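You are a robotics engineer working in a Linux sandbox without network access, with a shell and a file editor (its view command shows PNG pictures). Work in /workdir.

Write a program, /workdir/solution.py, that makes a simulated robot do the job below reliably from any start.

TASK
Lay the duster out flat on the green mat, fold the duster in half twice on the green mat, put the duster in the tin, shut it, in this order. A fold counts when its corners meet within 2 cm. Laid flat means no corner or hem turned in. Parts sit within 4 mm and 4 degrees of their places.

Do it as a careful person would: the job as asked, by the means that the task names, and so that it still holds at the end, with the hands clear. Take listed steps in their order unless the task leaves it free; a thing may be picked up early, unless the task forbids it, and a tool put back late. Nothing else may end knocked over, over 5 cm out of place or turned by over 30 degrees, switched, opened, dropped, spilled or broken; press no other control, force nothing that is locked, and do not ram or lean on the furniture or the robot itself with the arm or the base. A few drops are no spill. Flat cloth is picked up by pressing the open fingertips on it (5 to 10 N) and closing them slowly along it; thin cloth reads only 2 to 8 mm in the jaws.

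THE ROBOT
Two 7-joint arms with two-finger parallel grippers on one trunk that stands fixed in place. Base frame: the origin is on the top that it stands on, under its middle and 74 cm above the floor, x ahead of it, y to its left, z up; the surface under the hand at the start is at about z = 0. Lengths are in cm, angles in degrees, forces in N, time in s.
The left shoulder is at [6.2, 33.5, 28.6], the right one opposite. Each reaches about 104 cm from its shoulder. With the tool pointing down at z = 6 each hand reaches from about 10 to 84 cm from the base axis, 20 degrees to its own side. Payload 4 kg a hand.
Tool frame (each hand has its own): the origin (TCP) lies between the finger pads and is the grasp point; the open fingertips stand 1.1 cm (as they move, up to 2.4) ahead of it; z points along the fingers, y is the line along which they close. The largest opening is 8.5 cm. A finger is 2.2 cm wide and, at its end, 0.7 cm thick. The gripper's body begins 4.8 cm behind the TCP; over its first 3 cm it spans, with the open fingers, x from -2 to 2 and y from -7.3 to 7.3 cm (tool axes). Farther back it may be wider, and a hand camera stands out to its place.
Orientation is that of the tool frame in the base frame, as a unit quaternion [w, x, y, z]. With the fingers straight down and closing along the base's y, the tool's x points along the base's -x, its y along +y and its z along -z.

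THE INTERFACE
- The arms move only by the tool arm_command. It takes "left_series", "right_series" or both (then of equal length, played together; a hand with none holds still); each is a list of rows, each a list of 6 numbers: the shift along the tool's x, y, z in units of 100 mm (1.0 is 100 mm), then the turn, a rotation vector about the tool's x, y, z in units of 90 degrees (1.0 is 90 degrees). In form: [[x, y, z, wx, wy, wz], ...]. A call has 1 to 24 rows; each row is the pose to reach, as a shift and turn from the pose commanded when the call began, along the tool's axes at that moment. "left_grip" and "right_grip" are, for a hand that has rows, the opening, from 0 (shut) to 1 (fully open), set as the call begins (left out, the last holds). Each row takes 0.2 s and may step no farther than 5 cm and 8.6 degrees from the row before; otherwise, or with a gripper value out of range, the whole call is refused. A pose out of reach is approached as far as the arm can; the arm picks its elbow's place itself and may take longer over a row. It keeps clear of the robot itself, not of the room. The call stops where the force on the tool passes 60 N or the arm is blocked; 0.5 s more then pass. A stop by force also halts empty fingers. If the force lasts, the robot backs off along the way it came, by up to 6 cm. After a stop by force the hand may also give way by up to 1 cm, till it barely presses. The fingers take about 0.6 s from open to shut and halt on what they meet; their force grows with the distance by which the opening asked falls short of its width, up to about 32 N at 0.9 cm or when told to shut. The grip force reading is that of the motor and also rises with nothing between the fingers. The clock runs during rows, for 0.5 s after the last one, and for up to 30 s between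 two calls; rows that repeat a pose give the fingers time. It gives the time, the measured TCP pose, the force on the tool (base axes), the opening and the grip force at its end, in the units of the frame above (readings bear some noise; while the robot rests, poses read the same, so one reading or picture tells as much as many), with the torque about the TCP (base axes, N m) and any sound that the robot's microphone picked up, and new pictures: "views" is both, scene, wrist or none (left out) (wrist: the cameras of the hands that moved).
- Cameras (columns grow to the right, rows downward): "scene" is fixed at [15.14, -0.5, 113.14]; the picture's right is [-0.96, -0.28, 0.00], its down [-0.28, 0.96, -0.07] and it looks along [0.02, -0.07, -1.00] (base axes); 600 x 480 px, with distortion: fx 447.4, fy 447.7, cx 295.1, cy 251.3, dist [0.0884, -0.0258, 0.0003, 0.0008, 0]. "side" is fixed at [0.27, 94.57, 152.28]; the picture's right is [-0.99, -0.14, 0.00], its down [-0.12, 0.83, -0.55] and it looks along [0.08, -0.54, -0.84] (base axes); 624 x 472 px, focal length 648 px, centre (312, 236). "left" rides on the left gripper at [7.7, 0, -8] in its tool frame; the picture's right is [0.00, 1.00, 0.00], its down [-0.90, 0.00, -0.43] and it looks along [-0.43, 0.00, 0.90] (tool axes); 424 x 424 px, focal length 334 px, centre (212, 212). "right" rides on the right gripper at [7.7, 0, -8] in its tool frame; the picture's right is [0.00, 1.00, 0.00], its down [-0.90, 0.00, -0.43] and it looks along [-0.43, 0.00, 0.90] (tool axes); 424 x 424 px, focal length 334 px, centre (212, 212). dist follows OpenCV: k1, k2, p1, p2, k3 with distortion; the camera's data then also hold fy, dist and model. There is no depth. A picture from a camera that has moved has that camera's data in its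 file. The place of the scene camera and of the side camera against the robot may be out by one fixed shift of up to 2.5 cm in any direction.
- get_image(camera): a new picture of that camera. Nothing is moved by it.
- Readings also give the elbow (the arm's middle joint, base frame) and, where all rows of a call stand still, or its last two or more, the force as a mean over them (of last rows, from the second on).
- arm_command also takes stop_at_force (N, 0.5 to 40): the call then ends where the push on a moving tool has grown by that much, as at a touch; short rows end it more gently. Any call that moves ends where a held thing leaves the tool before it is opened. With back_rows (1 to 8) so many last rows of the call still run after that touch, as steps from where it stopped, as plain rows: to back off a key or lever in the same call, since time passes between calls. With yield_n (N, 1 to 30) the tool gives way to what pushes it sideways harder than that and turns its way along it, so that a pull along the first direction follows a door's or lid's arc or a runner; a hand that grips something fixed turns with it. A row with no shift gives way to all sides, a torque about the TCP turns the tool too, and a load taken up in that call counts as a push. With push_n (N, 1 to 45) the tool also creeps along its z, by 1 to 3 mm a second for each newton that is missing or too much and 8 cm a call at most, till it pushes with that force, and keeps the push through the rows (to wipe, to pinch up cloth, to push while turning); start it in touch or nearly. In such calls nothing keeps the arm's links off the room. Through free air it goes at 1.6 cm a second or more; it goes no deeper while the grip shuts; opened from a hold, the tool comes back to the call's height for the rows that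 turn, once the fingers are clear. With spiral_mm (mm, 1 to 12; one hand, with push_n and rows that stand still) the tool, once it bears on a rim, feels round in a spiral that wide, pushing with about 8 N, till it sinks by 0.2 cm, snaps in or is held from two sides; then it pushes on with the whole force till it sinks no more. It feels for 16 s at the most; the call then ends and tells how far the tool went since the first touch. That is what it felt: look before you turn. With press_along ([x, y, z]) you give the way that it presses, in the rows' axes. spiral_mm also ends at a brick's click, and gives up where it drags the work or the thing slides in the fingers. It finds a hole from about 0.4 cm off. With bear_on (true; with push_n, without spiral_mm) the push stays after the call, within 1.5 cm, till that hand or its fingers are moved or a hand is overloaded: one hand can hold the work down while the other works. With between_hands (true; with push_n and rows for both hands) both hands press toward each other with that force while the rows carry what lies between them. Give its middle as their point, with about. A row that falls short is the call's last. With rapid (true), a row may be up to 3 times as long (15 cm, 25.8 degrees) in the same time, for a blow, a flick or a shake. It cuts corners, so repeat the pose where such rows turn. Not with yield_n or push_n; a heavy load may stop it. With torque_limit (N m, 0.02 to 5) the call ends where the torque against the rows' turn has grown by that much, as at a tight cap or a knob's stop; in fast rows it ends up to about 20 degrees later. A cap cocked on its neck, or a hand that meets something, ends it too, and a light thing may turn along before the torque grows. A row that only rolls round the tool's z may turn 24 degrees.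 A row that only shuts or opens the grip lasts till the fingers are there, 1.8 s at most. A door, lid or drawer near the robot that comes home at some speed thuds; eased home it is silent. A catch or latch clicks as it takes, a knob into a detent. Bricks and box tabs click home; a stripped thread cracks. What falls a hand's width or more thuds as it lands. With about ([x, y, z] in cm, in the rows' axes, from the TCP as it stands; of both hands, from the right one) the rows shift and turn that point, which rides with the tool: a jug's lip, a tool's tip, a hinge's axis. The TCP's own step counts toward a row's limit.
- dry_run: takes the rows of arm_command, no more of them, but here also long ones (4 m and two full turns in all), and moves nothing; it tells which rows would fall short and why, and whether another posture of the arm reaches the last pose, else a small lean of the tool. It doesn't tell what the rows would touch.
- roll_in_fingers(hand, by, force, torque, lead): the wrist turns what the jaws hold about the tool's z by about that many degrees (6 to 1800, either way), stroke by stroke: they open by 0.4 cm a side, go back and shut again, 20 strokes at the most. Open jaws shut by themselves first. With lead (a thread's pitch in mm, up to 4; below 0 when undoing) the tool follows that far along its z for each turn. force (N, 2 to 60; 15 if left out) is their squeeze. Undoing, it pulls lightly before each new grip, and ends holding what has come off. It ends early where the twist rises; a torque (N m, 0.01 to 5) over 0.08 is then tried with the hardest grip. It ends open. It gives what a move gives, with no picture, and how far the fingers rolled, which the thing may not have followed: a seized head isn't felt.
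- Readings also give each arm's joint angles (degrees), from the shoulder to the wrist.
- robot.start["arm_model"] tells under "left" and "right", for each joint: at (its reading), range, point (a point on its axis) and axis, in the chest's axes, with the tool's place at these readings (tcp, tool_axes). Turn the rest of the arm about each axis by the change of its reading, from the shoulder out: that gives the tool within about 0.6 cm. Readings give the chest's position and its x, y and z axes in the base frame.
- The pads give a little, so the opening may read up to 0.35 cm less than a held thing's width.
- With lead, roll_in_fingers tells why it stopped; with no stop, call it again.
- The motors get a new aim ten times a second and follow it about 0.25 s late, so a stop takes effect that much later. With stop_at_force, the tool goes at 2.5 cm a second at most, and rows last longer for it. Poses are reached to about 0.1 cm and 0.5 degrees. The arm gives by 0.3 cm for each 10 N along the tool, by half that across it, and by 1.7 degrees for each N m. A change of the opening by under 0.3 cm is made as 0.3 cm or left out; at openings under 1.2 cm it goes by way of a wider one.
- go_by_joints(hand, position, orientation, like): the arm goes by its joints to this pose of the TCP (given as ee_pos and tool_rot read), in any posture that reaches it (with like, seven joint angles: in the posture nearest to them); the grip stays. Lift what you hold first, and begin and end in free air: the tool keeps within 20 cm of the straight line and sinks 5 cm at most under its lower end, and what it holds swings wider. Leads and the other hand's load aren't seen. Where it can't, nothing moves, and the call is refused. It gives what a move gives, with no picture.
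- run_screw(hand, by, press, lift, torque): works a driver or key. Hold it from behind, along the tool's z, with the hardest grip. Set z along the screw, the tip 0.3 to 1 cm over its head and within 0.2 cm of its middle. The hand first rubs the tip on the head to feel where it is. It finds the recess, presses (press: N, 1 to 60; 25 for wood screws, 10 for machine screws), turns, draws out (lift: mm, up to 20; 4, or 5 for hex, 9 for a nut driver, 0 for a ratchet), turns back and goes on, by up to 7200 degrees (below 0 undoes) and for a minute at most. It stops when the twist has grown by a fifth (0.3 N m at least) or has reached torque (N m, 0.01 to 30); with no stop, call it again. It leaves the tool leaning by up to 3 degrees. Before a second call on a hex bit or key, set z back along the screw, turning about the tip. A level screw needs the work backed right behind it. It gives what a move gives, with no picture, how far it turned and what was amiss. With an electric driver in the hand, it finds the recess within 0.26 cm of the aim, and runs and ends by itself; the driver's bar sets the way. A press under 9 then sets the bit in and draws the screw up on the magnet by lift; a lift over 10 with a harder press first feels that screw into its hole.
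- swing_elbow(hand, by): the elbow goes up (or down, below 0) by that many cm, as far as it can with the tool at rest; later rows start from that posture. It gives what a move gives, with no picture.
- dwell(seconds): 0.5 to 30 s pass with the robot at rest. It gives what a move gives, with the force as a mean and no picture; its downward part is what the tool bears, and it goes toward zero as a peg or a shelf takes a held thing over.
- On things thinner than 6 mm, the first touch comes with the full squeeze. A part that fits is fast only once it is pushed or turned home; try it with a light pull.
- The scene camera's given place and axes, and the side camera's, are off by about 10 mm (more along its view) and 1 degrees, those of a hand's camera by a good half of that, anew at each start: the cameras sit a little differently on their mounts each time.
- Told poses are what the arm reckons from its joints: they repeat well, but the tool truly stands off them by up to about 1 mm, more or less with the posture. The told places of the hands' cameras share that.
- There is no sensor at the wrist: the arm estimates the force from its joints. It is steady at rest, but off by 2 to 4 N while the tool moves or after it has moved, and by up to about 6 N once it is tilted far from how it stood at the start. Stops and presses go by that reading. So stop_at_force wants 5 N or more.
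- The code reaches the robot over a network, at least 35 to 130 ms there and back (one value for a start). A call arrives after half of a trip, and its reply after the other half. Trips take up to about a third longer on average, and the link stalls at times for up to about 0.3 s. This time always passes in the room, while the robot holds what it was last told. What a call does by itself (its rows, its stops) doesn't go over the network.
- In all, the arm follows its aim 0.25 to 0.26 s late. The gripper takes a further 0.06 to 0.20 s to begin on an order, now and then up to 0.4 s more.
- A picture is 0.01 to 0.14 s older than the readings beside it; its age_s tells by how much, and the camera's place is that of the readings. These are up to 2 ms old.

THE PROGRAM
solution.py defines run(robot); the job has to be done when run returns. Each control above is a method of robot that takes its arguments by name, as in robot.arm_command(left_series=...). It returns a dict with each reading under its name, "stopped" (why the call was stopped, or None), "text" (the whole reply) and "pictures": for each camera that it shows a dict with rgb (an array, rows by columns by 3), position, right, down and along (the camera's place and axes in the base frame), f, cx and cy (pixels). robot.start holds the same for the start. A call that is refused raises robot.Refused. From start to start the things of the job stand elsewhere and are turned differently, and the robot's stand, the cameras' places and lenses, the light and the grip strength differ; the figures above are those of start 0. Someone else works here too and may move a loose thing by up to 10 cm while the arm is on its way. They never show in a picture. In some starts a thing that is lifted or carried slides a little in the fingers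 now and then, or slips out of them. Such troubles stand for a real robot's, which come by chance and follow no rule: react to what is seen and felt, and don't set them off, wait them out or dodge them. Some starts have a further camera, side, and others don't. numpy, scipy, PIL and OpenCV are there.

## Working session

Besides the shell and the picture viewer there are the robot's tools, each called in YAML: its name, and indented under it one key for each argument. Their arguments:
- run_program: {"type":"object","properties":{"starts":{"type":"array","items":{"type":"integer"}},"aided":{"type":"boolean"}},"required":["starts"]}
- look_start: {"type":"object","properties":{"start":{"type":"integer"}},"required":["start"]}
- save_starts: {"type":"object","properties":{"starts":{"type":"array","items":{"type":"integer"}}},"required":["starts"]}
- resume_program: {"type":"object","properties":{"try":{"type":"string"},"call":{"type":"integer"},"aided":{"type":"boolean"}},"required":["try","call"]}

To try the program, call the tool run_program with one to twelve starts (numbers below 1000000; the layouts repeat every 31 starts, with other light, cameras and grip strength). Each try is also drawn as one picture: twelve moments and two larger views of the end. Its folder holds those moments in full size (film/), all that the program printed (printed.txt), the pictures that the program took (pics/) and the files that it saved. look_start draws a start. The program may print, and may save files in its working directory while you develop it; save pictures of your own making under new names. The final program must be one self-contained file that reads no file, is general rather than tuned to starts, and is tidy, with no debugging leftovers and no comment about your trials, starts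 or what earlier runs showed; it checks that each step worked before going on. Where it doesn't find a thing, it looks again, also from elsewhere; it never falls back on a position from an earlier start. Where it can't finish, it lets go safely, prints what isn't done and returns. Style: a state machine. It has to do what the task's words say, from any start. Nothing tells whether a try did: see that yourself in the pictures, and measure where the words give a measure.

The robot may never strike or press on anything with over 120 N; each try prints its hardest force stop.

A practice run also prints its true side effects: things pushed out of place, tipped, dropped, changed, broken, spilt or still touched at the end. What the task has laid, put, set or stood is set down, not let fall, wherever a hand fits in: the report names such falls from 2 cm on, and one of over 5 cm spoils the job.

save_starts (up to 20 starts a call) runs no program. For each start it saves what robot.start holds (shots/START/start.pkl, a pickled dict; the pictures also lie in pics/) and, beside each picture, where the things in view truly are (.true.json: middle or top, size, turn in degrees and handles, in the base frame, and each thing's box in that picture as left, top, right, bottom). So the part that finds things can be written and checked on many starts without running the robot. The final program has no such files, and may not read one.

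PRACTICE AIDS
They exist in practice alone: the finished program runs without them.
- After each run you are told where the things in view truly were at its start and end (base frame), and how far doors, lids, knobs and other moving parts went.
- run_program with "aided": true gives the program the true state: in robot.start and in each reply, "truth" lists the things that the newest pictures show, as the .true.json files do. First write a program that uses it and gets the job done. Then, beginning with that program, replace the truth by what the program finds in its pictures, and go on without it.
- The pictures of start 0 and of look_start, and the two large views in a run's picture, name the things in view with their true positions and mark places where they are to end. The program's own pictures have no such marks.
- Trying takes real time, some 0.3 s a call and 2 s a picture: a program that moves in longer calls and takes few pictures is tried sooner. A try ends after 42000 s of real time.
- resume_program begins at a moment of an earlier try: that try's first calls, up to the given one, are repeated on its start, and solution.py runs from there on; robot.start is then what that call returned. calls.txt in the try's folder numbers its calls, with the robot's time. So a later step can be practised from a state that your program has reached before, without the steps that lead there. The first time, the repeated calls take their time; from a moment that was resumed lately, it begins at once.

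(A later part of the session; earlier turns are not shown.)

```bash
cd /workdir; cat dev/hands.py dev/fold.py
```

```text
# ---------------------------------------------------------------- taking hold of cloth

# How far in from the edge the fingers stand, their opening and push, by how much the ridge that they gather is
# turned from the inward direction, how far along that ridge they are set off, and the width that they read with
# all layers between them. Two fingers on the cloth gather its top layer alone; a finger beside it gathers all.
Pinch = namedtuple("Pinch", "depth opening push askew aside layers", defaults=[0, 0.0, 0.0])
ON_TOP = Pinch(3.0, 3.6, 7.5)
AT_HEM = Pinch(2.0, 3.6, 7.5)
AT_CORNER = Pinch(1.7, 4.0, 7.0, 45, 3.7)
AT_CREASE = Pinch(1.1, 3.6, 7.5, 90, 0.0, 0.05)
AT_PACKET = Pinch(1.7, 5.2, 10.0, 90, 0.0, 0.4)
PRESSING = Pinch(4.0, 0.6, 5.0)
LEANS = np.array([pose((0, 0), 0, 0, lean, toward) for lean in (12, 26) for toward in range(0, 360, 45)] + [0 * UP])
# The tilt that sets the finger beside the cloth down on the mat.
PIN_TILT = 6.0
# How far the hand that takes an edge by its faces reaches in, its opening, its tilt and its lean along the edge.
SCOOP_DEPTH, SCOOP_OPENING, SCOOP_TILT, SCOOP_LEAN = 3.0, 6.0, -45.0, 13.0
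SCOOP_BACK, SCOOP_IN = 2.0, 0.24


def edge_on(place, z, inward, opening, tilt):
    """The pose of the right hand, tilted about an edge, that has its outer fingertip at a place and height."""
    along = unit(inward - 90)
    rot = Rot.from_rotvec(np.r_[-tilt * along, 0], degrees=True) * Rot.from_rotvec(np.r_[SCOOP_LEAN * unit(inward), 0], degrees=True)
    side, across, body = rot.apply([np.r_[along, 0], np.r_[unit(inward), 0], [0, 0, 1]])
    drawn_back = FINGER_LINK - np.sqrt(FINGER_LINK**2 - max(opening / 2 - FINGER, 0)**2)
    middle = np.r_[place, z] + opening / 2 * across - drawn_back * body
    p = pose(middle, middle[2], 0, np.degrees(np.arccos(body[2])), heading(body))
    p[3] = nearest(heading(lean_matrix(p[None])[0].T @ side), inward - 90)
    return p


class Hands:
    """The ways in which a hand takes, carries and lets go of cloth."""

    def __init__(self, arms, eyes, scene):
        self.arms, self.eyes, self.scene = arms, eyes, scene
        self.wary = True

    def options(self, hand, tip, pinch, later=()):
        """Poses with both fingertips level for a pinch at a tip, the best first, and their costs.

        later holds the (place, turn) pairs that the hand is to go on to.
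        """
        axis = tip.inward + pinch.askew
        spot = tip.place + pinch.depth * unit(tip.inward) + pinch.aside * unit(axis)
        twists = (0, -10, 10) if pinch.aside else (0, -12, 12, -24, 24)
        side, twist, lean = np.array(list(product((0, 180), twists, range(-22, 33, 6)))).T
        heights = 0.3 + self.scene.support(spot) + 1.1 * np.sin(np.radians(abs(lean)))
        poses = unwound(hand, [pose(spot, z, axis + s + t, l, axis + t) for z, s, t, l in zip(heights, side, twist, lean)])
        room = np.minimum(room_for(hand, poses, self.arms.boxes), room_for(hand, poses + 9 * UP, self.arms.boxes) + 1)
        cost = (twist / 24)**2 + (lean / 14)**2 + (pinch.aside > 0) * (np.minimum(lean, 0) / 6)**2
        cost = cost + 2 * np.maximum(1.5 - room, 0)**2
        for (xy, turn), yaw in product(later, np.unique(poses[:, 3])):
            ends = pose(xy, 2.5, yaw + turn) + LEANS
            cramped = max(2 - room_for(hand, ends, self.arms.boxes).max(), 0)
            cost[poses[:, 3] == yaw] += (roll_excess(hand, xy, yaw + turn) / 8)**2 + cramped**2 / 2
        return poses[cost.argsort()], np.sort(cost)

    def nearer_hand(self, tip, pinch, later, rather):
        """The hand that can best work alone at a tip, its pose there and the cost of that."""
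        best = {hand: [column[0] for column in self.options(hand, tip, pinch, later)] for hand in HANDS}
        hand = min(HANDS, key=lambda h: best[h][1] + 2 * (h != rather))
        return hand, *best[hand]

    def hover(self, hand, p, opening):
        """Takes the hand over pose p, with its camera nearly above the fingertips' place, and looks."""
        over = np.array([p + pose(-back * unit(p[3]), 11, 0) for back in (5, 2.5, 0)])
        room = room_for(hand, over, self.arms.boxes, self.arms.balls(OTHER[hand]))
        self.arms.travel(hand, over[np.minimum(room, 1.5).argmax()], grip={hand: opening})
        return Outline([self.eyes.snap(hand, close=True)], p[:2], 9)

    def compare(self, close, outline):
        """Gives a step up if the duster has been moved since it was planned, but not twice running."""
        self.wary = not (self.wary and close.differs(outline))
        if not self.wary:
            raise Trouble("the duster is not where it was")

    def take(self, hand, p, tip, pinch, outline):
        """Looks again at a tip of the outline and pinches the cloth there."""
        for attempt in range(3):
            close = self.hover(hand, p, pinch.opening)
            again = close.tip_near(tip.place, 2.5) if tip.quality > 0 else None
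            if again is not None:
                p = p + pose(again.place - tip.place, 0, 0)
                tip = again
            elif attempt == 0 and not self.arms.holds(OTHER[hand]):
                self.compare(close, outline)
            deeper = p + pose(0.3 * attempt * unit(tip.inward), 0, 0)
            held = self.arms.pinch(hand, deeper, pinch.opening, pinch.push + attempt, tip.inward if pinch.layers else None)
            if held and (self.arms.width(hand) > pinch.layers or attempt == 2):
                return
            self.arms.hold([hand], 2, grip={hand: pinch.opening})
            self.arms.move({hand: [p + UP, p + pose(-2 * unit(tip.inward), 1, 0), p + 6 * UP]}, step=1.5)
        raise Trouble("the duster does not come into the fingers")

    def scoop(self, outline, edge, inward, height):
        """Takes all layers at an edge by their faces: the left hand raises the corner beside it for the right."""
        def reaching(depth, z=1.15, opening=SCOOP_OPENING, tilt=SCOOP_TILT):
            return edge_on(edge + depth * way, z, inward, opening, tilt)

        def close(*widths):
            for width in widths:
                arms.play({"right": np.tile(reaching(SCOOP_DEPTH, opening=max(width, 0.3)), (3, 1))}, grip={"right": width})

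        arms, way, side = self.arms, unit(inward), unit(inward - 90)
        crease = Tip(outline.rim_toward(edge + SCOOP_BACK * way, inward - 90), inward + 90, 0)
        arms.travel("right", reaching(-10, 7, tilt=-25), grip={"right": SCOOP_OPENING})
        p = np.r_[crease.place - AT_CREASE.depth * side, 0.6, inward, 12 * way + PIN_TILT * side]
        self.take("left", p, crease, AT_CREASE, outline)
        p, shift = arms.where("left"), height * (SCOOP_IN * way - 0.2 * side)
        low, half, high = (p + np.r_[s**2 * shift, s * (height - p[2]), 0, lean * (8 * way + 16 * side)]
                           for s, lean in ((0.3, 0.5), (0.65, 1), (1, 1)))
        self.make_sure(arms.move({"left": [low, half, high]}, step=1.0, turn=4), "left")
        under = (arms.move({"right": [reaching(-5, 2.5), reaching(-1.5)]}, step=2.0, stop_at_force=15)
                 and arms.move({"right": reaching(SCOOP_DEPTH)}, step=1.0, stop_at_force=15))
        if under:
            close(4.2, 2.5)
        low[4:] = half[4:]
        arms.move({"left": [half, low]}, step=1.0, turn=4)
        arms.hold(["left"], 2, grip={"left": 2.4})
        arms.move({"left": [low + pose(side + way, 2, 0), low + pose(3 * side + 5 * way, 10, 0)]})
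        if under:
            close(1.2, 0)
        self.scene.park("left")
        if not arms.holds("right") or arms.width("right") < 0.15:
            close(2.5)
            arms.move({"right": [reaching(-2, 1.5, 2.5), reaching(-4, 5, 2.5, -35), reaching(-3, 11, 2.5, 0)]}, step=1.2)
            raise Trouble("the duster's edge does not come between the fingers")

    def make_sure(self, arrived, *hands):
        """Makes sure that hands which carry the duster have arrived and still hold it."""
        if not all(self.arms.holds(hand) for hand in hands):
            raise Trouble("the duster slipped out of the fingers")
        if not arrived:
            raise Trouble("the hands were stopped on their way")

    def carry(self, routes, step=2.5, **options):
        self.make_sure(self.arms.glide(routes, fixed_end=False, step=step, **options), *routes)

    def lift(self, *hands):
        self.arms.glide({hand: self.arms.where(hand) + 10 * UP for hand in hands}, fixed_end=False)


class Pair:
    """Both hands holding the duster, on a line that runs from the right hand to the left."""

    def __init__(self, hands, tips, pinches, later):
        """Plans the grips; later holds, by hand, the (place, turn) pairs that it is to go on to."""
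        self.hands, self.arms, self.tips, self.pinches = hands, hands.arms, tips, pinches
        self.along = nearest(heading(tips["left"].place - tips["right"].place), 45)
        (lefts, left_cost), (rights, right_cost) = (hands.options(h, tips[h], pinches[h], later[h]) for h in HANDS)
        i, k, apart = np.indices((10, 10, 3)).reshape(3, -1) * [[1], [1], [12]]
        leaning = rights[k] + np.outer(apart, pose((0, 0), 0, 0, 1, self.along + 180))
        gaps = [ball_gap(arm_balls("left", lefts[i] + z * UP), arm_balls("right", leaning)) for z in (0, 9)]
        cramped = np.maximum(1.5 - np.min(gaps + [room_for("right", leaning, self.arms.boxes) + 1], axis=0), 0)
        cost = left_cost[i] + right_cost[k] + 2 * cramped**2 + (apart / 16)**2
        best = cost.argmin()
        self.cost, self.apart, self.poses = cost[best], apart[best], {"left": lefts[i[best]], "right": rights[k[best]]}

    def take(self, outline):
        arms = self.arms
        self.hands.scene.park("left")
        self.hands.take("right", self.poses["right"], self.tips["right"], self.pinches["right"], outline)
        self.hands.carry({"right": arms.where("right") + pose((0, 0), 0.4, 0, self.apart, self.along + 180)})
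        self.hands.take("left", self.poses["left"], self.tips["left"], self.pinches["left"], outline)
        left, right = (arms.where(hand) for hand in HANDS)
        self.middle, self.span = (left + right)[:2] / 2, dist(left[:2], right[:2])
        self.along = nearest(heading((left - right)[:2]), self.along)
        self.yaws = {"left": left[3] - self.along, "right": right[3] - self.along}
        self.apart = np.clip(1.5 * (20 - self.span), 0, 16)

    def routes(self, stops):
        """Poses for stops of (middle, height, heading of the line, lean to its left)."""
        return {hand: [pose(middle + side * self.span / 2 * unit(along), z, along + self.yaws[hand], lean, along + 90)
                       + pose((0, 0), 0, 0, side * self.apart, along) for middle, z, along, lean in stops]
                for hand, side in (("left", 1), ("right", -1))}

    def go(self, stops, **options):
        self.hands.carry(self.routes(stops), **options)
        self.middle, _, self.along, _ = stops[-1]

    def stretch(self, most):
        """Draws the hands apart till the cloth between them is taut."""
        goal = self.arms.where("left") + pose((most - self.span) * unit(self.along), 0, 0)
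        self.arms.move({"left": goal}, step=0.35, stop_at_force=5)
        self.span = dist(*(self.arms.where(hand)[:2] for hand in HANDS))
        self.apart = np.clip(1.5 * (20 - self.span), 0, 16)

    def release(self, ahead=0.0):
        """Opens the fingers a little, strokes the freed edge down to the line's left and lifts the hands."""
        self.arms.hold(HANDS, 3, grip=dict.fromkeys(HANDS, 2.3))
        if ahead:
            way = unit(self.along + 90)
            self.arms.glide({hand: [self.arms.where(hand) * (1 - UP) + pose(d * way, z, 0) for d, z in ((1.5, 1.0), (ahead, 0.7))]
                             for hand in HANDS}, fixed_end=False, step=1.2)
        self.hands.lift(*HANDS)


# ---------------------------------------------------------------- folding

# Distance before the end, height and lean of the hands while they lay the hanging halves down.
DRAPE_PATH = ((19.7, 15, 15), (18.4, 12.9, 15), (14.4, 11.7, 15), (10, 9.4, 17), (5, 5.3, 21), (0, 1.0, 25))
# Where the hands end that, against the mat's middle.
DRAPE_END = np.array([15.0, -1.9])
# Share of the way, height as a share of it, and tilt of the hand that takes one end of the strip over to the other.
FLIP_PATH = ((0.03, 0.12, -39), (0.18, 0.3, -25), (0.5, 0.41, -5), (0.75, 0.35, 8), (0.92, 0.2, 12), (1, 0.05, 13))
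# Distance, height and lean of the open hand that then strokes the end down.
FLIP_STROKE = ((1.2, 2.0, 8), (2.7, 1.6, 2), (5.5, 1.3, 0))
SCOOP_H, SCOOP_X = 7.0, 1.0


def fold_sheet(hands, outline, tips):
    """Lifts the duster along its middle line, turns it by a quarter and lays the hanging halves down together."""
    mat = hands.scene.mat
    corners = np.array([tip.place for tip in tips])
    near, *_, far = sorted((corners + np.roll(corners, 1, 0)) / 2, key=lambda middle: middle @ unit(mat.yaw))
    along = heading(far - near)
    near, far = (outline.rim_toward((near + far) / 2, along + turn) for turn in (180, 0))
    later = {hand: [(mat.at(*DRAPE_END + [0, side * SIDE / 2]), mat.yaw + 90 - along)] for hand, side in zip(HANDS, (1, -1))}
    pair = Pair(hands, {"right": Tip(near, along, 0), "left": Tip(far, along + 180, 0)}, dict.fromkeys(HANDS, AT_HEM), later)
    pair.take(outline)
    pair.go([(pair.middle, 15, pair.along, 0), (mat.at(*DRAPE_END - [9, 0]), 15, mat.yaw + 50, -5)])
    pair.go([(mat.at(*DRAPE_END - [before, 0]), z, mat.yaw + 90, -lean) for before, z, lean in DRAPE_PATH], step=2.0)
    pair.release()
    hands.scene.duster = mat.at(*DRAPE_END - [5, 0])


def fold_strip(hands, outline, strip):
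    """Takes the right end of the once folded duster over onto its left end."""
    arms, way = hands.arms, nearest(strip.yaw, 0, 180) + 90
    near, far = (outline.rim_toward(strip.centre, way + turn) + SCOOP_X * unit(way + 90) for turn in (180, 0))
    hands.scoop(outline, near, way, SCOOP_H)
    start, end = near + SCOOP_DEPTH * unit(way), far - (SCOOP_DEPTH + 0.4) * unit(way)
    route = [edge_on(start + share * (end - start), 1.1 + z * dist(start, end), way, 0.3, tilt) for share, z, tilt in FLIP_PATH]
    hands.make_sure(arms.move({"right": route}, step=1.5, turn=5), "right")
    arms.hold(["right"], 3, grip={"right": 3.4})
    arms.move({"right": [pose(end + d * unit(way), z, way - 90, lean, way) for d, z, lean in FLIP_STROKE]}, step=1.2)
    hands.lift("right")
    hands.scene.duster = strip.centre + SIDE / 4 * unit(way)
```

```bash
cd /workdir; cat dev/tin.py dev/main.py
```

```text
# ---------------------------------------------------------------- the tin

# Distance before the end, height and lean of the hand while it draws the hanging packet in over the tin's rim.
STOW_PATH = ((19, 19, 0), (18.5, 15, 0), (13, 13.5, 0), (8, 10, 0), (3, 5.8, -6), (0, 3, -14), (0, 1.6, -16))
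KNOB_GRIP = 1.7
SEATED = 4.3


def free_place(tin, home, lid, zones):
    """The place nearest to home where the tin is out of some zones, and how much better it is than its own."""
    def overlap(box, other):
        return max(1 - min(other.outside(box.rim()).min(), box.outside(other.corners()).min()), 0)

    def cost(box):
        between = Rect((box.centre + tin.centre) / 2, (box.yaw + tin.yaw) / 2, TIN_SIDE)
        return (dist(box.centre, home.centre) + abs(box.yaw - yaw) / 6
                + 12 * sum(overlap(box, zone) for zone in zones)
                + 200 * (sum(overlap(box, solid) for solid in (lid, *ROOM[:2])) + overlap(between, lid)))

    yaw = nearest(home.yaw, tin.yaw, 90)
    shifts = product(range(-6, 25, 2), range(-26, 9, 2), (0, nearest(zones[0].yaw - yaw, 0, 90)))
    best = min((Rect(home.centre + [x, y], yaw + turn, TIN_SIDE, TIN_HEIGHT) for x, y, turn in shifts), key=cost)
    return best, cost(tin) - cost(best)


def move_tin(arms, scene, goal):
    """Takes the tin by a wall and sets it down at goal."""
    hand, tin = "right", scene.tin
    turn, reach = goal.yaw - tin.yaw, (TIN_SIDE - TIN_WALL) / 2
    out = tin.yaw + np.repeat([0, 90, 180, 270], 2)
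    poses = unwound(hand, [pose(tin.centre + reach * unit(a), 2.2, a + side) for a, side in zip(out, [90, -90] * 4)])
    ends = np.array([turned(p, goal.centre + reach * unit(a + turn), turn) for a, p in zip(out, poses)])
    room = np.minimum(room_for(hand, poses, ROOM), room_for(hand, ends, ROOM))
    best = (np.minimum(room, 5) - abs(poses[:, 3] - arms.where(hand)[3]) / 200).argmax()
    p, end = poses[best], ends[best]
    arms.travel(hand, p + 5 * UP, grip={hand: 3.6})
    if arms.move({hand: p}, step=1.0, stop_at_force=8):
        arms.hold([hand], 2, grip={hand: 0})
    if arms.holds(hand):
        arms.move({hand: [p + 1.2 * UP, end + 1.2 * UP]}, step=1.5, turn=5)
        arms.touch(hand, arms.where(hand) - 1.6 * UP, 6)
        tin.centre, tin.yaw = goal.centre + (arms.where(hand) - end)[:2], goal.yaw
    arms.hold([hand], 2, grip={hand: 3.0})
    arms.move({hand: arms.where(hand) + 9 * UP})


def take_packet(hands, outline, packet):
    """Pinches the folded duster at the middle of its second fold; gives how much of it that takes up."""
    tip = Tip(outline.rim_toward(packet.centre, packet.yaw), packet.yaw + 180, 0)
    p = pose(tip.place + AT_PACKET.depth * unit(tip.inward), 0.5, packet.yaw + 90, PIN_TILT, packet.yaw)
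    hands.scene.park("left")
    hands.take("right", p, tip, AT_PACKET, outline)
    return AT_PACKET.depth + AT_PACKET.opening / 2


def stow_packet(hands, outline, packet):
    """Lifts the folded duster by its second fold and draws it into the tin."""
    def route(way):
        end = tin.centre + last * unit(way)
        return [pose(end - before * unit(way), z, way + 90, lean, way) for before, z, lean in STOW_PATH]

    scene, arms, tin, hand = hands.scene, hands.arms, hands.scene.tin, "right"
    last = min(FOLDED / 2 + 0.7 - take_packet(hands, outline, packet), 4.2)
    p = arms.where(hand)
    hands.carry({hand: [pose(p[:2] - back * unit(packet.yaw), z, p[3]) + [0, 0, 0, 0, *(share * p[4:])]
                        for back, z, share in ((1, 5, 0.7), (3, 11, 0.3), (3, 19, 0))]})
    scene.mind(scene.lid)
    scene.duster = tin.centre
    way = min(nearest(tin.yaw + np.arange(0, 360, 90), packet.yaw),
              key=lambda way: ((way - packet.yaw) / 120)**2 + max(3 - room_for(hand, route(way), arms.boxes).min(), 0))
    for _ in range(3):
        way, aim = nearest(tin.yaw, way, 90), tin.centre
        hands.carry({hand: pose(aim - 4 * unit(way), 19, way + 90)})
        if scene.follow(tin, [hands.eyes.snap(hand)]) > 0.2 and dist(tin.centre, aim) < 2:
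            break
    way = nearest(tin.yaw, way, 90)
    hands.carry({hand: route(way)[:2]})
    hands.carry({hand: route(way)[2:]}, step=1.2, stop_at_force=12)
    arms.move({hand: [arms.where(hand) + pose(1.2 * unit(way), 0.3, 0)] * 3}, grip={hand: arms.width(hand) + 2.4})
    hands.lift(hand)
    scene.mind(tin, scene.lid)


def lies_in_tin(sight, tin):
    """Whether the duster is seen inside the tin, with nothing of it on or over the rim."""
    chart = Chart([sight], "yellow", tin.centre, 16, 0.15, z=TIN_HEIGHT, blue_hides=False)
    depth = tin.outside(chart.xy[chart.mask])
    inside, over = ((depth < -TIN_WALL).sum() * chart.cell**2, (depth > -TIN_WALL / 2).sum() * chart.cell**2)
    return inside > 80 and over < 0.6


def put_lid_on(arms, scene):
    """Takes the lid by its knob and presses it onto the tin; True if it went home."""
    tin, lid = scene.tin, scene.lid
    turn = nearest(tin.yaw - lid.yaw, 0, 90)
    yaws, leans = np.array(list(product(range(0, 360, 15), range(-20, 21, 5)))).T
    heights = lid.top - LID_HEIGHT + KNOB_GRIP + 1.1 * np.sin(np.radians(abs(leans)))
    plans = []
    for hand in HANDS:
        poses = unwound(hand, [pose(lid.centre, z, yaw, lean, yaw) for z, yaw, lean in zip(heights, yaws, leans)])
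        ends = np.array([turned(p, tin.centre, turn) for p in poses]) + SEATED * UP
        room = np.min([room_for(hand, q, ROOM) for q in (poses, (poses + ends) / 2, ends)], axis=0)
        cost = (2 * np.maximum(2 - room, 0)**2 + (leans / 10)**2 + 3 * (hand == "left")
                + abs(poses[:, 3] - arms.where(hand)[3]) / 200)
        plans.append((cost.min(), hand, poses[cost.argmin()]))
    _, hand, p = min(plans, key=lambda plan: plan[0])
    scene.park(OTHER[hand])
    arms.travel(hand, p + 4 * UP, grip={hand: 5.0})
    if not arms.touch(hand, p, 6):
        arms.hold([hand], 2, grip={hand: 0})
    home = False
    if arms.holds(hand) and arms.width(hand) > 2:
        p = arms.where(hand)
        seat = turned(p, tin.centre, turn) + (SEATED + LID_HEIGHT - lid.top) * UP
        home = seat_lid(arms, hand, p, seat)
        lid.centre, lid.yaw, lid.top = (tin.centre, tin.yaw, SEATED + LID_HEIGHT) if home else (lid.centre, lid.yaw, lid.top)
    arms.hold([hand], 2, grip={hand: 5.0})
    arms.move({hand: arms.where(hand) + 8 * UP})
    return home


def seat_lid(arms, hand, start, seat):
    """Carries the held lid to its seat and presses it home; if it does not go in, takes it back."""
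    over, lifted = seat + 1.8 * UP, start + UP * (seat[2] + 1.8 - start[2])
    carried = arms.move({hand: [lifted, over]}, step=2.5, turn=5)
    zero = np.clip(arms.force(hand)[2], -4, 4)
    if carried and arms.touch(hand, seat - 0.9 * UP, 6) and abs(arms.where(hand)[2] - seat[2]) < 0.25:
        arms.press(hand, [arms.where(hand)] * 3, zero + 10)
        return True
    if arms.holds(hand) and arms.move({hand: [arms.where(hand) + 1.5 * UP, lifted, start + UP]}, step=2.5, turn=5):
        arms.touch(hand, start - 0.9 * UP, 6)
    return False


# ---------------------------------------------------------------- the job

MOST_STEPS = 48
FOLDED = SIDE / 2 + 0.2
LEFT_TO_DO = {"find_things": 0, "make_room": 0, "spread": 0, "fold_once": 1, "fold_twice": 1, "check_folds": 1,
              "put_back": 2, "stow": 2, "check_tin": 2, "shut": 3}
STEPS = ("laying the duster flat on the mat", "folding it twice", "putting it in the tin", "shutting the tin")


class Job:
    """The state machine. Each state looks whether the step before it has worked, acts, and names the next."""

    def __init__(self, robot):
        self.robot, self.arms = robot, Arms(robot)
        self.eyes = Eyes(robot, self.arms)
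        self.scene = Scene(self.arms, self.eyes)
        self.hands = Hands(self.arms, self.eyes, self.scene)
        self.spreader = Spreader(self.hands)
        self.tin_moves = self.drags = self.lays = self.tugs = self.idle = self.troubles = 0
        self.least_flaw = np.inf
        self.flat = self.tin_home = None

    def run(self):
        state = "find_things"
        for _ in range(MOST_STEPS):
            try:
                if state != "find_things" and self.scene.tin is None:
                    self.scene.find_boxes()
                state, self.troubles = getattr(self, state)(), 0
            except (Trouble, self.robot.Refused) as trouble:
                print(f"{state}: {trouble}")
                self.troubles += 1
                self.let_go()
                state = "spread" if state == "fold_once" else state
            if state == "done":
                return
        print("Not done:", ", ".join(STEPS[LEFT_TO_DO[state]:]))

    def let_go(self):
        """Sets down whatever the hands still hold and takes them clear."""
        arms = self.arms
        try:
            for hand in HANDS:
                if not arms.holds(hand):
                    arms.hold([hand], 1, grip={hand: max(arms.width(hand), 2.5)})
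                    if arms.where(hand)[2] < 8:
                        self.hands.lift(hand)
            holding = [hand for hand in HANDS if arms.holds(hand)]
            if len(holding) == 1 and arms.where(holding[0])[2] > 8 and arms.width(holding[0]) < 2:
                self.scene.park(OTHER[holding[0]])
                self.spreader.trail(holding[0], self.scene.mat.yaw - 105, hanging=True)
            elif holding:
                arms.move({hand: arms.where(hand) * (1 - UP) + 1.5 * UP for hand in holding}, step=0.5, stop_at_force=5)
                arms.hold(holding, 2, grip={hand: arms.width(hand) + 2.2 for hand in holding})
                self.hands.lift(*holding)
        except (Trouble, self.robot.Refused):
            arms.hold(HANDS, 2, grip=dict.fromkeys(HANDS, 4.0))
        self.scene.mind(*(box for box in (self.scene.tin, self.scene.lid) if box))

    def start_over(self):
        self.least_flaw, self.tugs, self.lays = np.inf, 0, self.lays + 2
        return "make_room"

    def shift_tin(self, zones, worth):
        """Moves the tin out of some zones, as near its own place as they allow; False if it may stay."""
        scene = self.scene
        scene.measure(scene.tin)
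        self.tin_home = self.tin_home or Rect(scene.tin.centre, scene.tin.yaw, TIN_SIDE)
        goal, gain = free_place(scene.tin, self.tin_home, scene.lid, zones)
        self.tin_moves = self.tin_moves + 1 if gain > worth and self.tin_moves < 3 else 0
        if self.tin_moves:
            move_tin(self.arms, scene, goal)
        return self.tin_moves > 0

    def find_things(self):
        self.arms.set_posture("right", PARK["right"])
        self.scene.find_mat()
        self.scene.find_boxes()
        return "make_room"

    def make_room(self):
        mat = self.scene.mat
        zones = [Rect(mat.at(5, -2), mat.yaw, mat.size + [10, 12]), Rect(mat.at(0, -30), mat.yaw, (28, 24))]
        return "make_room" if self.shift_tin(zones, 12) else "spread"

    def spread(self):
        spreader, mat, outline = self.spreader, self.scene.mat, self.scene.find_duster()
        sheet = outline.fit((SIDE, SIDE))
        tips = outline.corner_tips(sheet)
        share, (slack, bulge) = outline.share(sheet), outline.flaws(tips)
        flaw = max(slack, 1.4 * bulge, 40 * (0.985 - share))
        self.idle = self.idle + 1 if flaw > self.least_flaw - 0.15 else 0
        self.least_flaw, self.tugs = min(flaw, self.least_flaw), self.tugs + 1
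        placed = spare(sheet, mat) > -0.4 - 0.15 * self.tugs
        allowed = 3.2 if self.idle >= 3 else min(1.0 + 0.15 * (self.lays + self.tugs) + 1.0 * (not placed), 3.2)
        if flaw < allowed and placed:
            self.flat = outline, tips
            return "fold_once"
        if flaw < allowed and self.tugs < 12:
            self.least_flaw = np.inf
            spreader.place(outline, sheet, tips)
        elif flaw < 7.5 and bulge < 2.9 and self.idle < (3 if flaw < 3.2 else 2) and self.tugs < 10:
            spreader.smooth(outline, sheet, tips, self.idle + self.troubles)
        else:
            self.least_flaw, self.tugs = np.inf, 0
            heaped = outline.centre[1] < mat.centre[1] - 22 or self.scene.tin.outside(outline.centre) < 0
            pair = None if heaped else spreader.plan_lay(outline, self.lays > 0 and share < 0.62, self.troubles)
            if pair:
                self.lays += 1
                spreader.lay(outline, pair)
            else:
                self.drags += 1
                spreader.drag(outline, self.drags - 1)
        return "spread"

    def fold_once(self):
        self.tugs = 0
        fold_sheet(self.hands, *self.flat)
        return "fold_twice"

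    def folded_shape(self, outline, length):
        """The rectangle that the duster fills when folded to a length, or None where its corners do not meet."""
        shape = outline.fit((FOLDED, length))
        short, over = outline.misfit(shape)
        return shape if short < 2.2 and over < 1.5 else None

    def fold_twice(self):
        outline = self.scene.find_duster()
        strip = self.folded_shape(outline, SIDE)
        if strip is None or self.scene.mat.outside(strip.corners()).max() > 1.5:
            return self.start_over()
        fold_strip(self.hands, outline, strip)
        return "check_folds"

    def check_folds(self):
        return "put_back" if self.folded_shape(self.scene.find_duster(), FOLDED) else self.start_over()

    def put_back(self):
        return "put_back" if self.shift_tin([Rect(self.scene.duster, self.scene.mat.yaw, FOLDED + 3)], 3) else "stow"

    def stow(self):
        outline = self.scene.find_duster()
        packet = self.folded_shape(outline, FOLDED)
        if packet is None:
            return self.start_over()
        stow_packet(self.hands, outline, packet.facing(self.scene.mat.yaw - 90))
        return "check_tin"

    def check_tin(self):
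        sight = self.scene.measure(self.scene.tin)
        return "shut" if lies_in_tin(sight, self.scene.tin) else self.start_over()

    def shut(self):
        scene = self.scene
        scene.measure(scene.lid)
        if put_lid_on(self.arms, scene):
            scene.measure(scene.lid)
            if dist(scene.lid.centre, scene.tin.centre) < 1.0:
                return "done"
        return "check_tin"


def run(robot):
    Job(robot).run()
```

```bash
cd /workdir; cat dev/flat.py dev/cloth.py dev/eyes.py
```

```text
# ---------------------------------------------------------------- laying flat

POSTS = (((6, 33), 4.7), ((0, 0), 5.4), ((6, -33), 4.7))
# The edge that the fingers hold ends so far ahead of them.
FLOP = 4.5
# Distance before the end and height of the hands on their way down; the lower hem first skims the table.
LAY_PATH = ((32, 30), (31, 24.8), (26, 23.2), (21, 20), (15, 15), (8, 9), (2.5, 4.2), (0, 2.0))
# Places against the mat's middle, each with the height at which hanging cloth passes it.
DRAG_PATH = (((6, -22), 38), ((9, -10), 25), ((15, 1), 13), ((16.7, 15), 4.5))


def spare(sheet, mat):
    """How far (cm) a sheet lies inside the mat and off the robot's feet."""
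    feet = [sheet.outside(np.array(centre)) - radius for centre, radius in POSTS]
    return min(0.5 - mat.outside(sheet.corners()).max(), *feet)


def resting_place(sheet, mat):
    """The place on the mat that has room for a sheet and takes the least turning."""
    def cost(v):
        room = min(spare(Rect(v[:2], v[2], sheet.size), mat), 1.5)
        return ((v[2] - sheet.yaw) / 40)**2 + dist(v[:2], sheet.centre) / 200 - room

    starts = [np.r_[mat.centre, sheet.yaw + turn] for turn in (-30, 0, 30)]
    fits = [minimize(cost, v, method="Nelder-Mead", options={"initial_simplex": v + np.eye(4, 3) * 3, "xatol": 0.05})
            for v in starts]
    v = min(fits, key=lambda fit: fit.fun).x
    return Rect(v[:2], v[2], sheet.size)


class Spreader:
    """Opens the duster and places it on the mat."""

    def __init__(self, hands):
        self.hands, self.arms, self.scene = hands, hands.arms, hands.scene

    def trail(self, hand, inward, hanging):
        """Draws the cloth that one hand holds over the mat, so that it trails behind and opens."""
        start = self.arms.where(hand)
        route, place, facing = [start + UP * max((38 if hanging else 4) - start[2], 0)], start[:2], inward
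        for spot, z in DRAG_PATH[0 if hanging else 1:]:
            spot = self.scene.mat.at(*spot)
            facing = nearest(heading(place - spot) if len(route) > hanging else self.scene.mat.yaw - 105, facing)
            yaw = start[3] + facing - inward
            route.append(pose(spot, z if hanging else 4.5, yaw + roll_excess(hand, spot, yaw)))
            place = spot
        self.hands.carry({hand: route + [route[-1] + pose(3.5 * unit(facing), -3.3, 0)]})
        self.arms.hold([hand], 2, grip={hand: 3.0})
        self.hands.lift(hand)

    def drag(self, outline, attempt):
        """Takes the duster by one point and trails it: flat where it lies before the mat, else hanging."""
        mat, tin = self.scene.mat, self.scene.tin
        way = unit(mat.yaw + 75)
        tips = outline.tips + [outline.farthest(heading(way) + turn) for turn in (0, -90, 180, 90)]
        hanging = attempt > 1 or (outline.centre - mat.centre) @ way > -15 or tin.outside(outline.rim).min() < 0.5
        if tin.outside(outline.centre) < 0:
            tips = [Tip(tin.centre - ON_TOP.depth * unit(tin.yaw), tin.yaw, 0)]
            self.scene.mind(self.scene.lid)
        plans = []
        for tip in tips:
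            later = [(mat.at(*DRAG_PATH[-1][0]), nearest(mat.yaw - 97 - tip.inward, 0))]
            hand, p, cost = self.hands.nearer_hand(tip, ON_TOP, later, "left")
            plans.append((cost - 3 * tip.quality - (0 if hanging else tip.place @ way), hand, p, tip))
        plans.sort(key=lambda plan: plan[0])
        _, hand, p, tip = plans[attempt % 2 if hanging and len(plans) > 1 else 0]
        self.scene.park(OTHER[hand])
        self.hands.take(hand, p, tip, ON_TOP, outline)
        self.trail(hand, tip.inward, hanging)
        self.scene.mind(tin, self.scene.lid)
        self.scene.duster = mat.at(11, -2)

    def plan_lay(self, outline, gentle, skip):
        """A pair of tips to lift the duster by: the best but for skip, or None if there is none."""
        tips = outline.tips + [outline.farthest(direction) for direction in range(0, 360, 45)]
        lines = []
        for right, left in product(tips, repeat=2):
            line = left.place - right.place
            along, length = nearest(heading(line), 45), np.linalg.norm(line)
            if 12 < length < SIDE + 2 and -55 < along < 130:
                side = np.sign(cross(line, outline.centre - right.place))
                askew = nearest(np.array([right.inward - side * 45, left.inward - side * 135]), along) - along
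                merit = (right.quality + 0.1) * (left.quality + 0.1) * np.exp(-askew @ askew / 60**2)
                lines.append((merit * min(length / SIDE, 1)**2 * (1 if side > 0 else 0.3), along, {"left": left, "right": right}))
        plans = []
        for merit, along, tips in sorted(lines, key=lambda line: -line[0])[:8]:
            pinches, later, sheet = {}, {}, self.laying_place()
            for hand, side in zip(HANDS, (1, -1)):
                off = nearest(along + 90 + side * 90 - tips[hand].inward, 0)
                square = tips[hand].quality > 0.3 and 15 < abs(off) < 85 and not gentle
                pinches[hand] = AT_CORNER._replace(askew=45 * np.sign(off)) if square else ON_TOP._replace(askew=off)
                later[hand] = [(sheet.at(side * (12.8 - pinches[hand].aside), SIDE / 2), sheet.yaw - along + off - pinches[hand].askew)]
            pair = Pair(self.hands, tips, pinches, later)
            if pair.cost < 14:
                plans.append((merit * np.exp(-pair.cost / 8), pair))
        return sorted(plans, key=lambda plan: -plan[0])[skip % len(plans)][1] if plans else None

    def laying_place(self):
        """Where both hands have room to lay the duster down: over the mat's far edge."""
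        return Rect(self.scene.mat.at(8, -3.5), self.scene.mat.yaw + 14, SIDE)

    def lay(self, outline, pair):
        """Lifts the duster by two tips till it hangs, stretches it and trails it down."""
        sheet, along = self.laying_place(), pair.along
        pair.take(outline)
        taut = SIDE - 0.8 - sum(pinch.aside for pinch in pair.pinches.values())
        pair.span = min(pair.span, taut - 4)
        pair.go([(pair.middle, 5, pair.along, 0)])
        for hand in HANDS:
            pair.yaws[hand] += nearest(along - pair.tips[hand].inward - pair.pinches[hand].askew, 0, 180) + pair.along - along
        stops = [(sheet.at(0, SIDE / 2 - FLOP - before), z, sheet.yaw, 0) for before, z in LAY_PATH]
        pair.go([(pair.middle, 20, pair.along, 0), (sheet.at(2, -12), 34, sheet.yaw, 0)])
        pair.stretch(taut)
        pair.go(stops[:1])
        pair.go(stops[1:], step=1.8)
        pair.release(5.0)
        self.scene.duster = sheet.centre

    def tug(self, outline, tip, shift, turn=0.0, curl=0.0):
        """Slides a tip along under the pressing fingertips, then strokes outward over what curls up there."""
        arms, end = self.arms, tip.place + shift + PRESSING.depth * unit(tip.inward + turn)
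        hand, p, _ = self.hands.nearer_hand(tip, PRESSING, [(end, turn)], "right")
        self.scene.park(OTHER[hand])
        self.hands.compare(self.hands.hover(hand, p, PRESSING.opening), outline)
        push = arms.bear_on(hand, p, PRESSING.opening, PRESSING.push) + PRESSING.push
        rows = arms.steer({hand: turned(arms.where(hand), end, turn)}, fixed_end=False)
        arms.press(hand, arms.trace(rows, 1.5, 6)[hand], push)
        if curl:
            raised = arms.where(hand) + 0.75 * UP
            stroke = arms.trace({hand: [raised, raised - pose((PRESSING.depth + curl) * unit(tip.inward), 0, 0)]}, 0.9)
            arms.play({hand: stroke[hand][:1 + np.cumprod(arms.margin(stroke)[1:] > 0.8).sum()]})
        self.hands.lift(hand)
        self.scene.duster = outline.centre + shift / 2

    def smooth(self, outline, sheet, tips, skip):
        """Draws the duster out where it falls shortest, at a corner or at the middle of a side."""
        tips = tips + [Tip(outline.rim_toward(outline.centre, way), way + 180, 0) for way in sheet.yaw + np.arange(0, 360, 90)]
        short = np.repeat([DIAGONAL, SIDE], 4) / 2 - [dist(tip.place, outline.centre) for tip in tips]
        across = short + short[[2, 3, 0, 1, 6, 7, 4, 5]]
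        costs = [self.hands.nearer_hand(tip, PRESSING, (), "right")[2] / 4 + 0.3 * unit(tip.inward)[1] for tip in tips]
        k = np.argsort(costs - across - short / 2)[skip % len(tips)]
        self.tug(outline, tips[k], -across[k] * unit(tips[k].inward), curl=np.clip(across[k], 0.5, 3))

    def place(self, outline, sheet, tips):
        """Slides the flat duster wholly onto the mat, by the corner that has the longest way out."""
        goal = resting_place(sheet, self.scene.mat)
        shifts = goal.corners() - [tip.place for tip in tips]
        k = np.argmin([shift @ unit(tip.inward) - np.linalg.norm(shift) / 2 for shift, tip in zip(shifts, tips)])
        self.tug(outline, tips[k], shifts[k], goal.yaw - sheet.yaw)


# ---------------------------------------------------------------- the duster's outline

SIDE = 27.8
DIAGONAL = 39.1
RIM_STEP = 0.1


class Tip:
    """A point of the outline that juts out; quality tells how much it looks like a plain corner."""

    def __init__(self, place, inward, quality):
        self.place, self.inward, self.quality = place, inward, quality


def line_through(points):
    """Middle of points and their direction, from the first to the last."""
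    middle = points.mean(0)
    along = np.linalg.svd(points - middle, full_matrices=False)[2][0]
    return middle, along * np.sign(along @ (points[-1] - points[0]))


def cross(a, b):
    return a[..., 0] * b[..., 1] - a[..., 1] * b[..., 0]


class Outline(Chart):
    """The duster as seen from above: its rim, anticlockwise in even steps, and its tips."""

    def __init__(self, sights, centre, reach, z=0.3):
        super().__init__(sights, "yellow", centre, reach, RIM_STEP, z)
        self.keep_largest(RIM_STEP)
        self.tips, self.open = [], np.zeros(len(self.rim), bool)
        if self.area > 4:
            rim = gaussian_filter1d(self.rim[::-1], 1.5, axis=0, mode="wrap")
            walked = np.r_[0, np.linalg.norm(np.diff(rim, axis=0), axis=1).cumsum()]
            self.rim = np.c_[tuple(np.interp(np.arange(0, walked[-1], RIM_STEP), walked, c) for c in rim.T)]
            self.open = self.read(cv2.erode(np.uint8(self.seen | self.mask), self.disc(0.4), borderValue=0), self.rim) > 0
            self.centre = self.xy[self.mask].mean(0)
            self.find_tips()

    def stretch(self, first, last):
        return np.arange(first, last) % len(self.rim)

    def find_tips(self):
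        before, after = self.rim - np.roll(self.rim, 12, 0), np.roll(self.rim, -12, 0) - self.rim
        turn = np.degrees(np.arctan2(cross(before, after), (before * after).sum(1)))
        for i in np.flatnonzero((turn > 32) & (turn == maximum_filter1d(turn, 25, mode="wrap"))):
            if not self.open[self.stretch(i - 20, i + 20)].all():
                continue
            (a, to_tip), (b, away) = (line_through(self.rim[self.stretch(i + k, i + k + 17)]) for k in (-21, 5))
            angle = 180 - np.degrees(np.arctan2(cross(to_tip, away), to_tip @ away))
            apex = a + to_tip * cross(b - a, away) / max(cross(to_tip, away), 0.2)
            blunt = np.linalg.norm(self.rim[self.stretch(i - 5, i + 6)] - apex, axis=1).min()
            quality = np.exp(-((angle - 88) / 26)**2 - (max(blunt - 0.2, 0) / 0.3)**2)
            self.tips.append(Tip(apex if blunt < 0.4 else self.rim[i], heading(away - to_tip), quality))

    def fit(self, size):
        """The rectangle of a size whose sides follow most of the outline without cutting through it."""
        rim, half = self.rim[self.open | (self.open.sum() < 30)][::3], np.asarray(size) / 2
        tries = []
        for yaw in range(0, 180, 2):
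            axes = np.array([unit(yaw), unit(yaw + 90)])
            along = self.rim @ axes.T
            tries += [Rect(np.array(c) @ axes, yaw, size) for c in product(*zip(along.min(0) + half, along.max(0) - half))]
        gaps = np.array([rect.outside(rim) for rect in tries])
        best = tries[(np.exp(-(gaps / 0.5)**2) - 2 * (gaps > 0.8)).sum(1).argmax()]
        v = least_squares(lambda v: Rect(v[:2], v[2], size).outside(rim), np.r_[best.centre, best.yaw],
                          loss="cauchy", f_scale=0.3, max_nfev=20).x
        return Rect(v[:2], v[2], size)

    def tip_near(self, place, within):
        """The most corner-like tip near a place, if there is one."""
        return max((t for t in self.tips if dist(t.place, place) < within), key=lambda t: t.quality, default=None)

    def corner_tips(self, rect):
        """The tips at a rectangle's corners; where none is seen, the corner or the outline's nearest point stands in."""
        tips = []
        for k, corner in enumerate(rect.corners()):
            tip, gaps = self.tip_near(corner, 3.5), np.linalg.norm(self.rim - corner, axis=1)
            place = tip.place if tip else self.rim[gaps.argmin()] if self.open[gaps.argmin()] else corner
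            tips.append(Tip(place, rect.yaw + 225 + 90 * k, tip.quality + 0.01 if tip else 0))
        return tips

    def share(self, rect):
        """The duster's area against a rectangle's, counting what is hidden of the rectangle as covered."""
        hidden = ~self.seen & ~self.mask & (rect.outside(self.xy) < 0)
        return (self.area + hidden.sum() * self.cell**2) / rect.size.prod()

    def farthest(self, direction):
        """The point of the outline that lies farthest in a direction."""
        place = self.rim[(self.rim @ unit(direction)).argmax()]
        return Tip(place, heading(self.centre - place), 0)

    def rim_toward(self, place, direction):
        """Where a line from a place inside the outline leaves it."""
        offsets = self.rim - place
        return self.rim[(offsets @ unit(direction) / np.linalg.norm(offsets, axis=1)).argmax()]

    def misfit(self, rect):
        """How far (cm) the outline falls short of a rectangle at the most, and how far it juts out of it."""
        gaps = rect.outside(self.rim[self.open])
        return -gaps.min(initial=0), gaps.max(initial=0)

    def flaws(self, tips):
        """By how much (cm) the diagonals between four tips fall short, and the outline bulges beyond them."""
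        corners = np.array([tip.place for tip in tips])
        sides = np.roll(corners, -1, 0) - corners
        beyond = cross(self.rim[self.open][:, None] - corners, sides) / np.maximum(np.linalg.norm(sides, axis=1), 1)
        return DIAGONAL - np.linalg.norm(corners[:2] - corners[2:], axis=1).min(), beyond.max(initial=0)

    def differs(self, earlier):
        """Whether this outline, as far as it is seen, is not where an earlier one was."""
        rims = [self.rim[self.open][::5], earlier.rim[earlier.open][::5]]
        rims[1] = rims[1][self.read(cv2.erode(np.uint8(self.seen), self.disc(1.0)), rims[1]) > 0]
        rims[0] = rims[0][earlier.read(cv2.erode(np.uint8(earlier.seen), self.disc(1.0)), rims[0]) > 0]
        if not len(self.rim):
            return True
        gaps = np.hstack([np.linalg.norm(a[:, None] - b[::3], axis=-1).min(1) for a, b in zip(rims, (earlier.rim, self.rim))])
        return len(gaps) > 0 and np.mean(gaps > 1.5) > 0.35


# ---------------------------------------------------------------- looking

class Eyes:
    """Takes pictures, from wherever a thing can be seen best."""

    def __init__(self, robot, arms):
        self.robot, self.arms = robot, arms
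        self.gains = {name: white_gains(p["rgb"]) for name, p in robot.start["pictures"].items()}
        self.fixes = {name: np.zeros(6) for name in self.gains}

    def hiding(self, but=None):
        """Balls round the robot's parts, except for one hand."""
        parts = [FIXED_BALLS]
        for hand in HANDS:
            centres, radii = self.arms.balls(hand)
            first = len(HAND_BALLS) if hand == but else 0
            parts.append((centres[0, first:], radii[first:]))
        return np.vstack([c for c, _ in parts]), np.hstack([r for _, r in parts])

    def snap(self, camera, close=False):
        if camera in HANDS:
            self.arms.hold([camera], 1, views="wrist")
            picture, opening = self.arms.reading["pictures"][camera], self.arms.width(camera)
        else:
            picture, opening = self.robot.get_image(camera=camera)["pictures"][camera], None
        return Sight(picture, self.gains[camera], self.fixes[camera], ((), ()) if close else self.hiding(camera), opening)

    def viewpoint(self, hand, xy, height, reach, yaw=None):
        """The pose from which a hand's camera best sees a round place on the table."""
        poses = np.array([pose((0, 0), 0, y, lean, y) for y in range(0, 360, 15) for lean in (-32, -20, -8, 4, 16)])
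        tcp, rot = frames(poses)
        eye, aim = tcp + rot @ CAMERA_PLACE, rot @ CAMERA_AIM
        wanted = np.r_[xy[:2], 0] + aim * height / aim[:, 2:]
        poses[:, :3] = wanted - eye
        poses = unwound(hand, poses)
        ring = np.array([np.r_[xy[:2] + reach * unit(a), 0] for a in range(0, 360, 30)])
        other = self.arms.balls(OTHER[hand])
        centres, radii = np.vstack([FIXED_BALLS[0], other[0][0]]), np.r_[FIXED_BALLS[1], other[1]]
        hidden = [np.mean([(rod_distance(centres, e, p) < radii).any() for p in ring]) for e in wanted]
        here = self.arms.where(hand)
        turn = abs(poses[:, 3] - here[3]) / 150 if yaw is None else abs(nearest(poses[:, 3], yaw) - yaw) / 30
        cost = (2 * np.maximum(SAFE_GAP + 1 - room_for(hand, poses, self.arms.boxes, other), 0) + turn
                + 3 * np.array(hidden) + np.degrees(np.arccos(-aim[:, 2])) / 20
                + np.maximum(abs(posture(hand, poses)[0][:, 6]) - 130, 0) / 10)
        return poses[cost.argmin()]

    def look(self, hand, xy, height, reach=10.0, yaw=None):
        self.arms.travel(hand, self.viewpoint(hand, xy, height, reach, yaw), grip={hand: FULL_OPENING})
        return self.snap(hand)
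```

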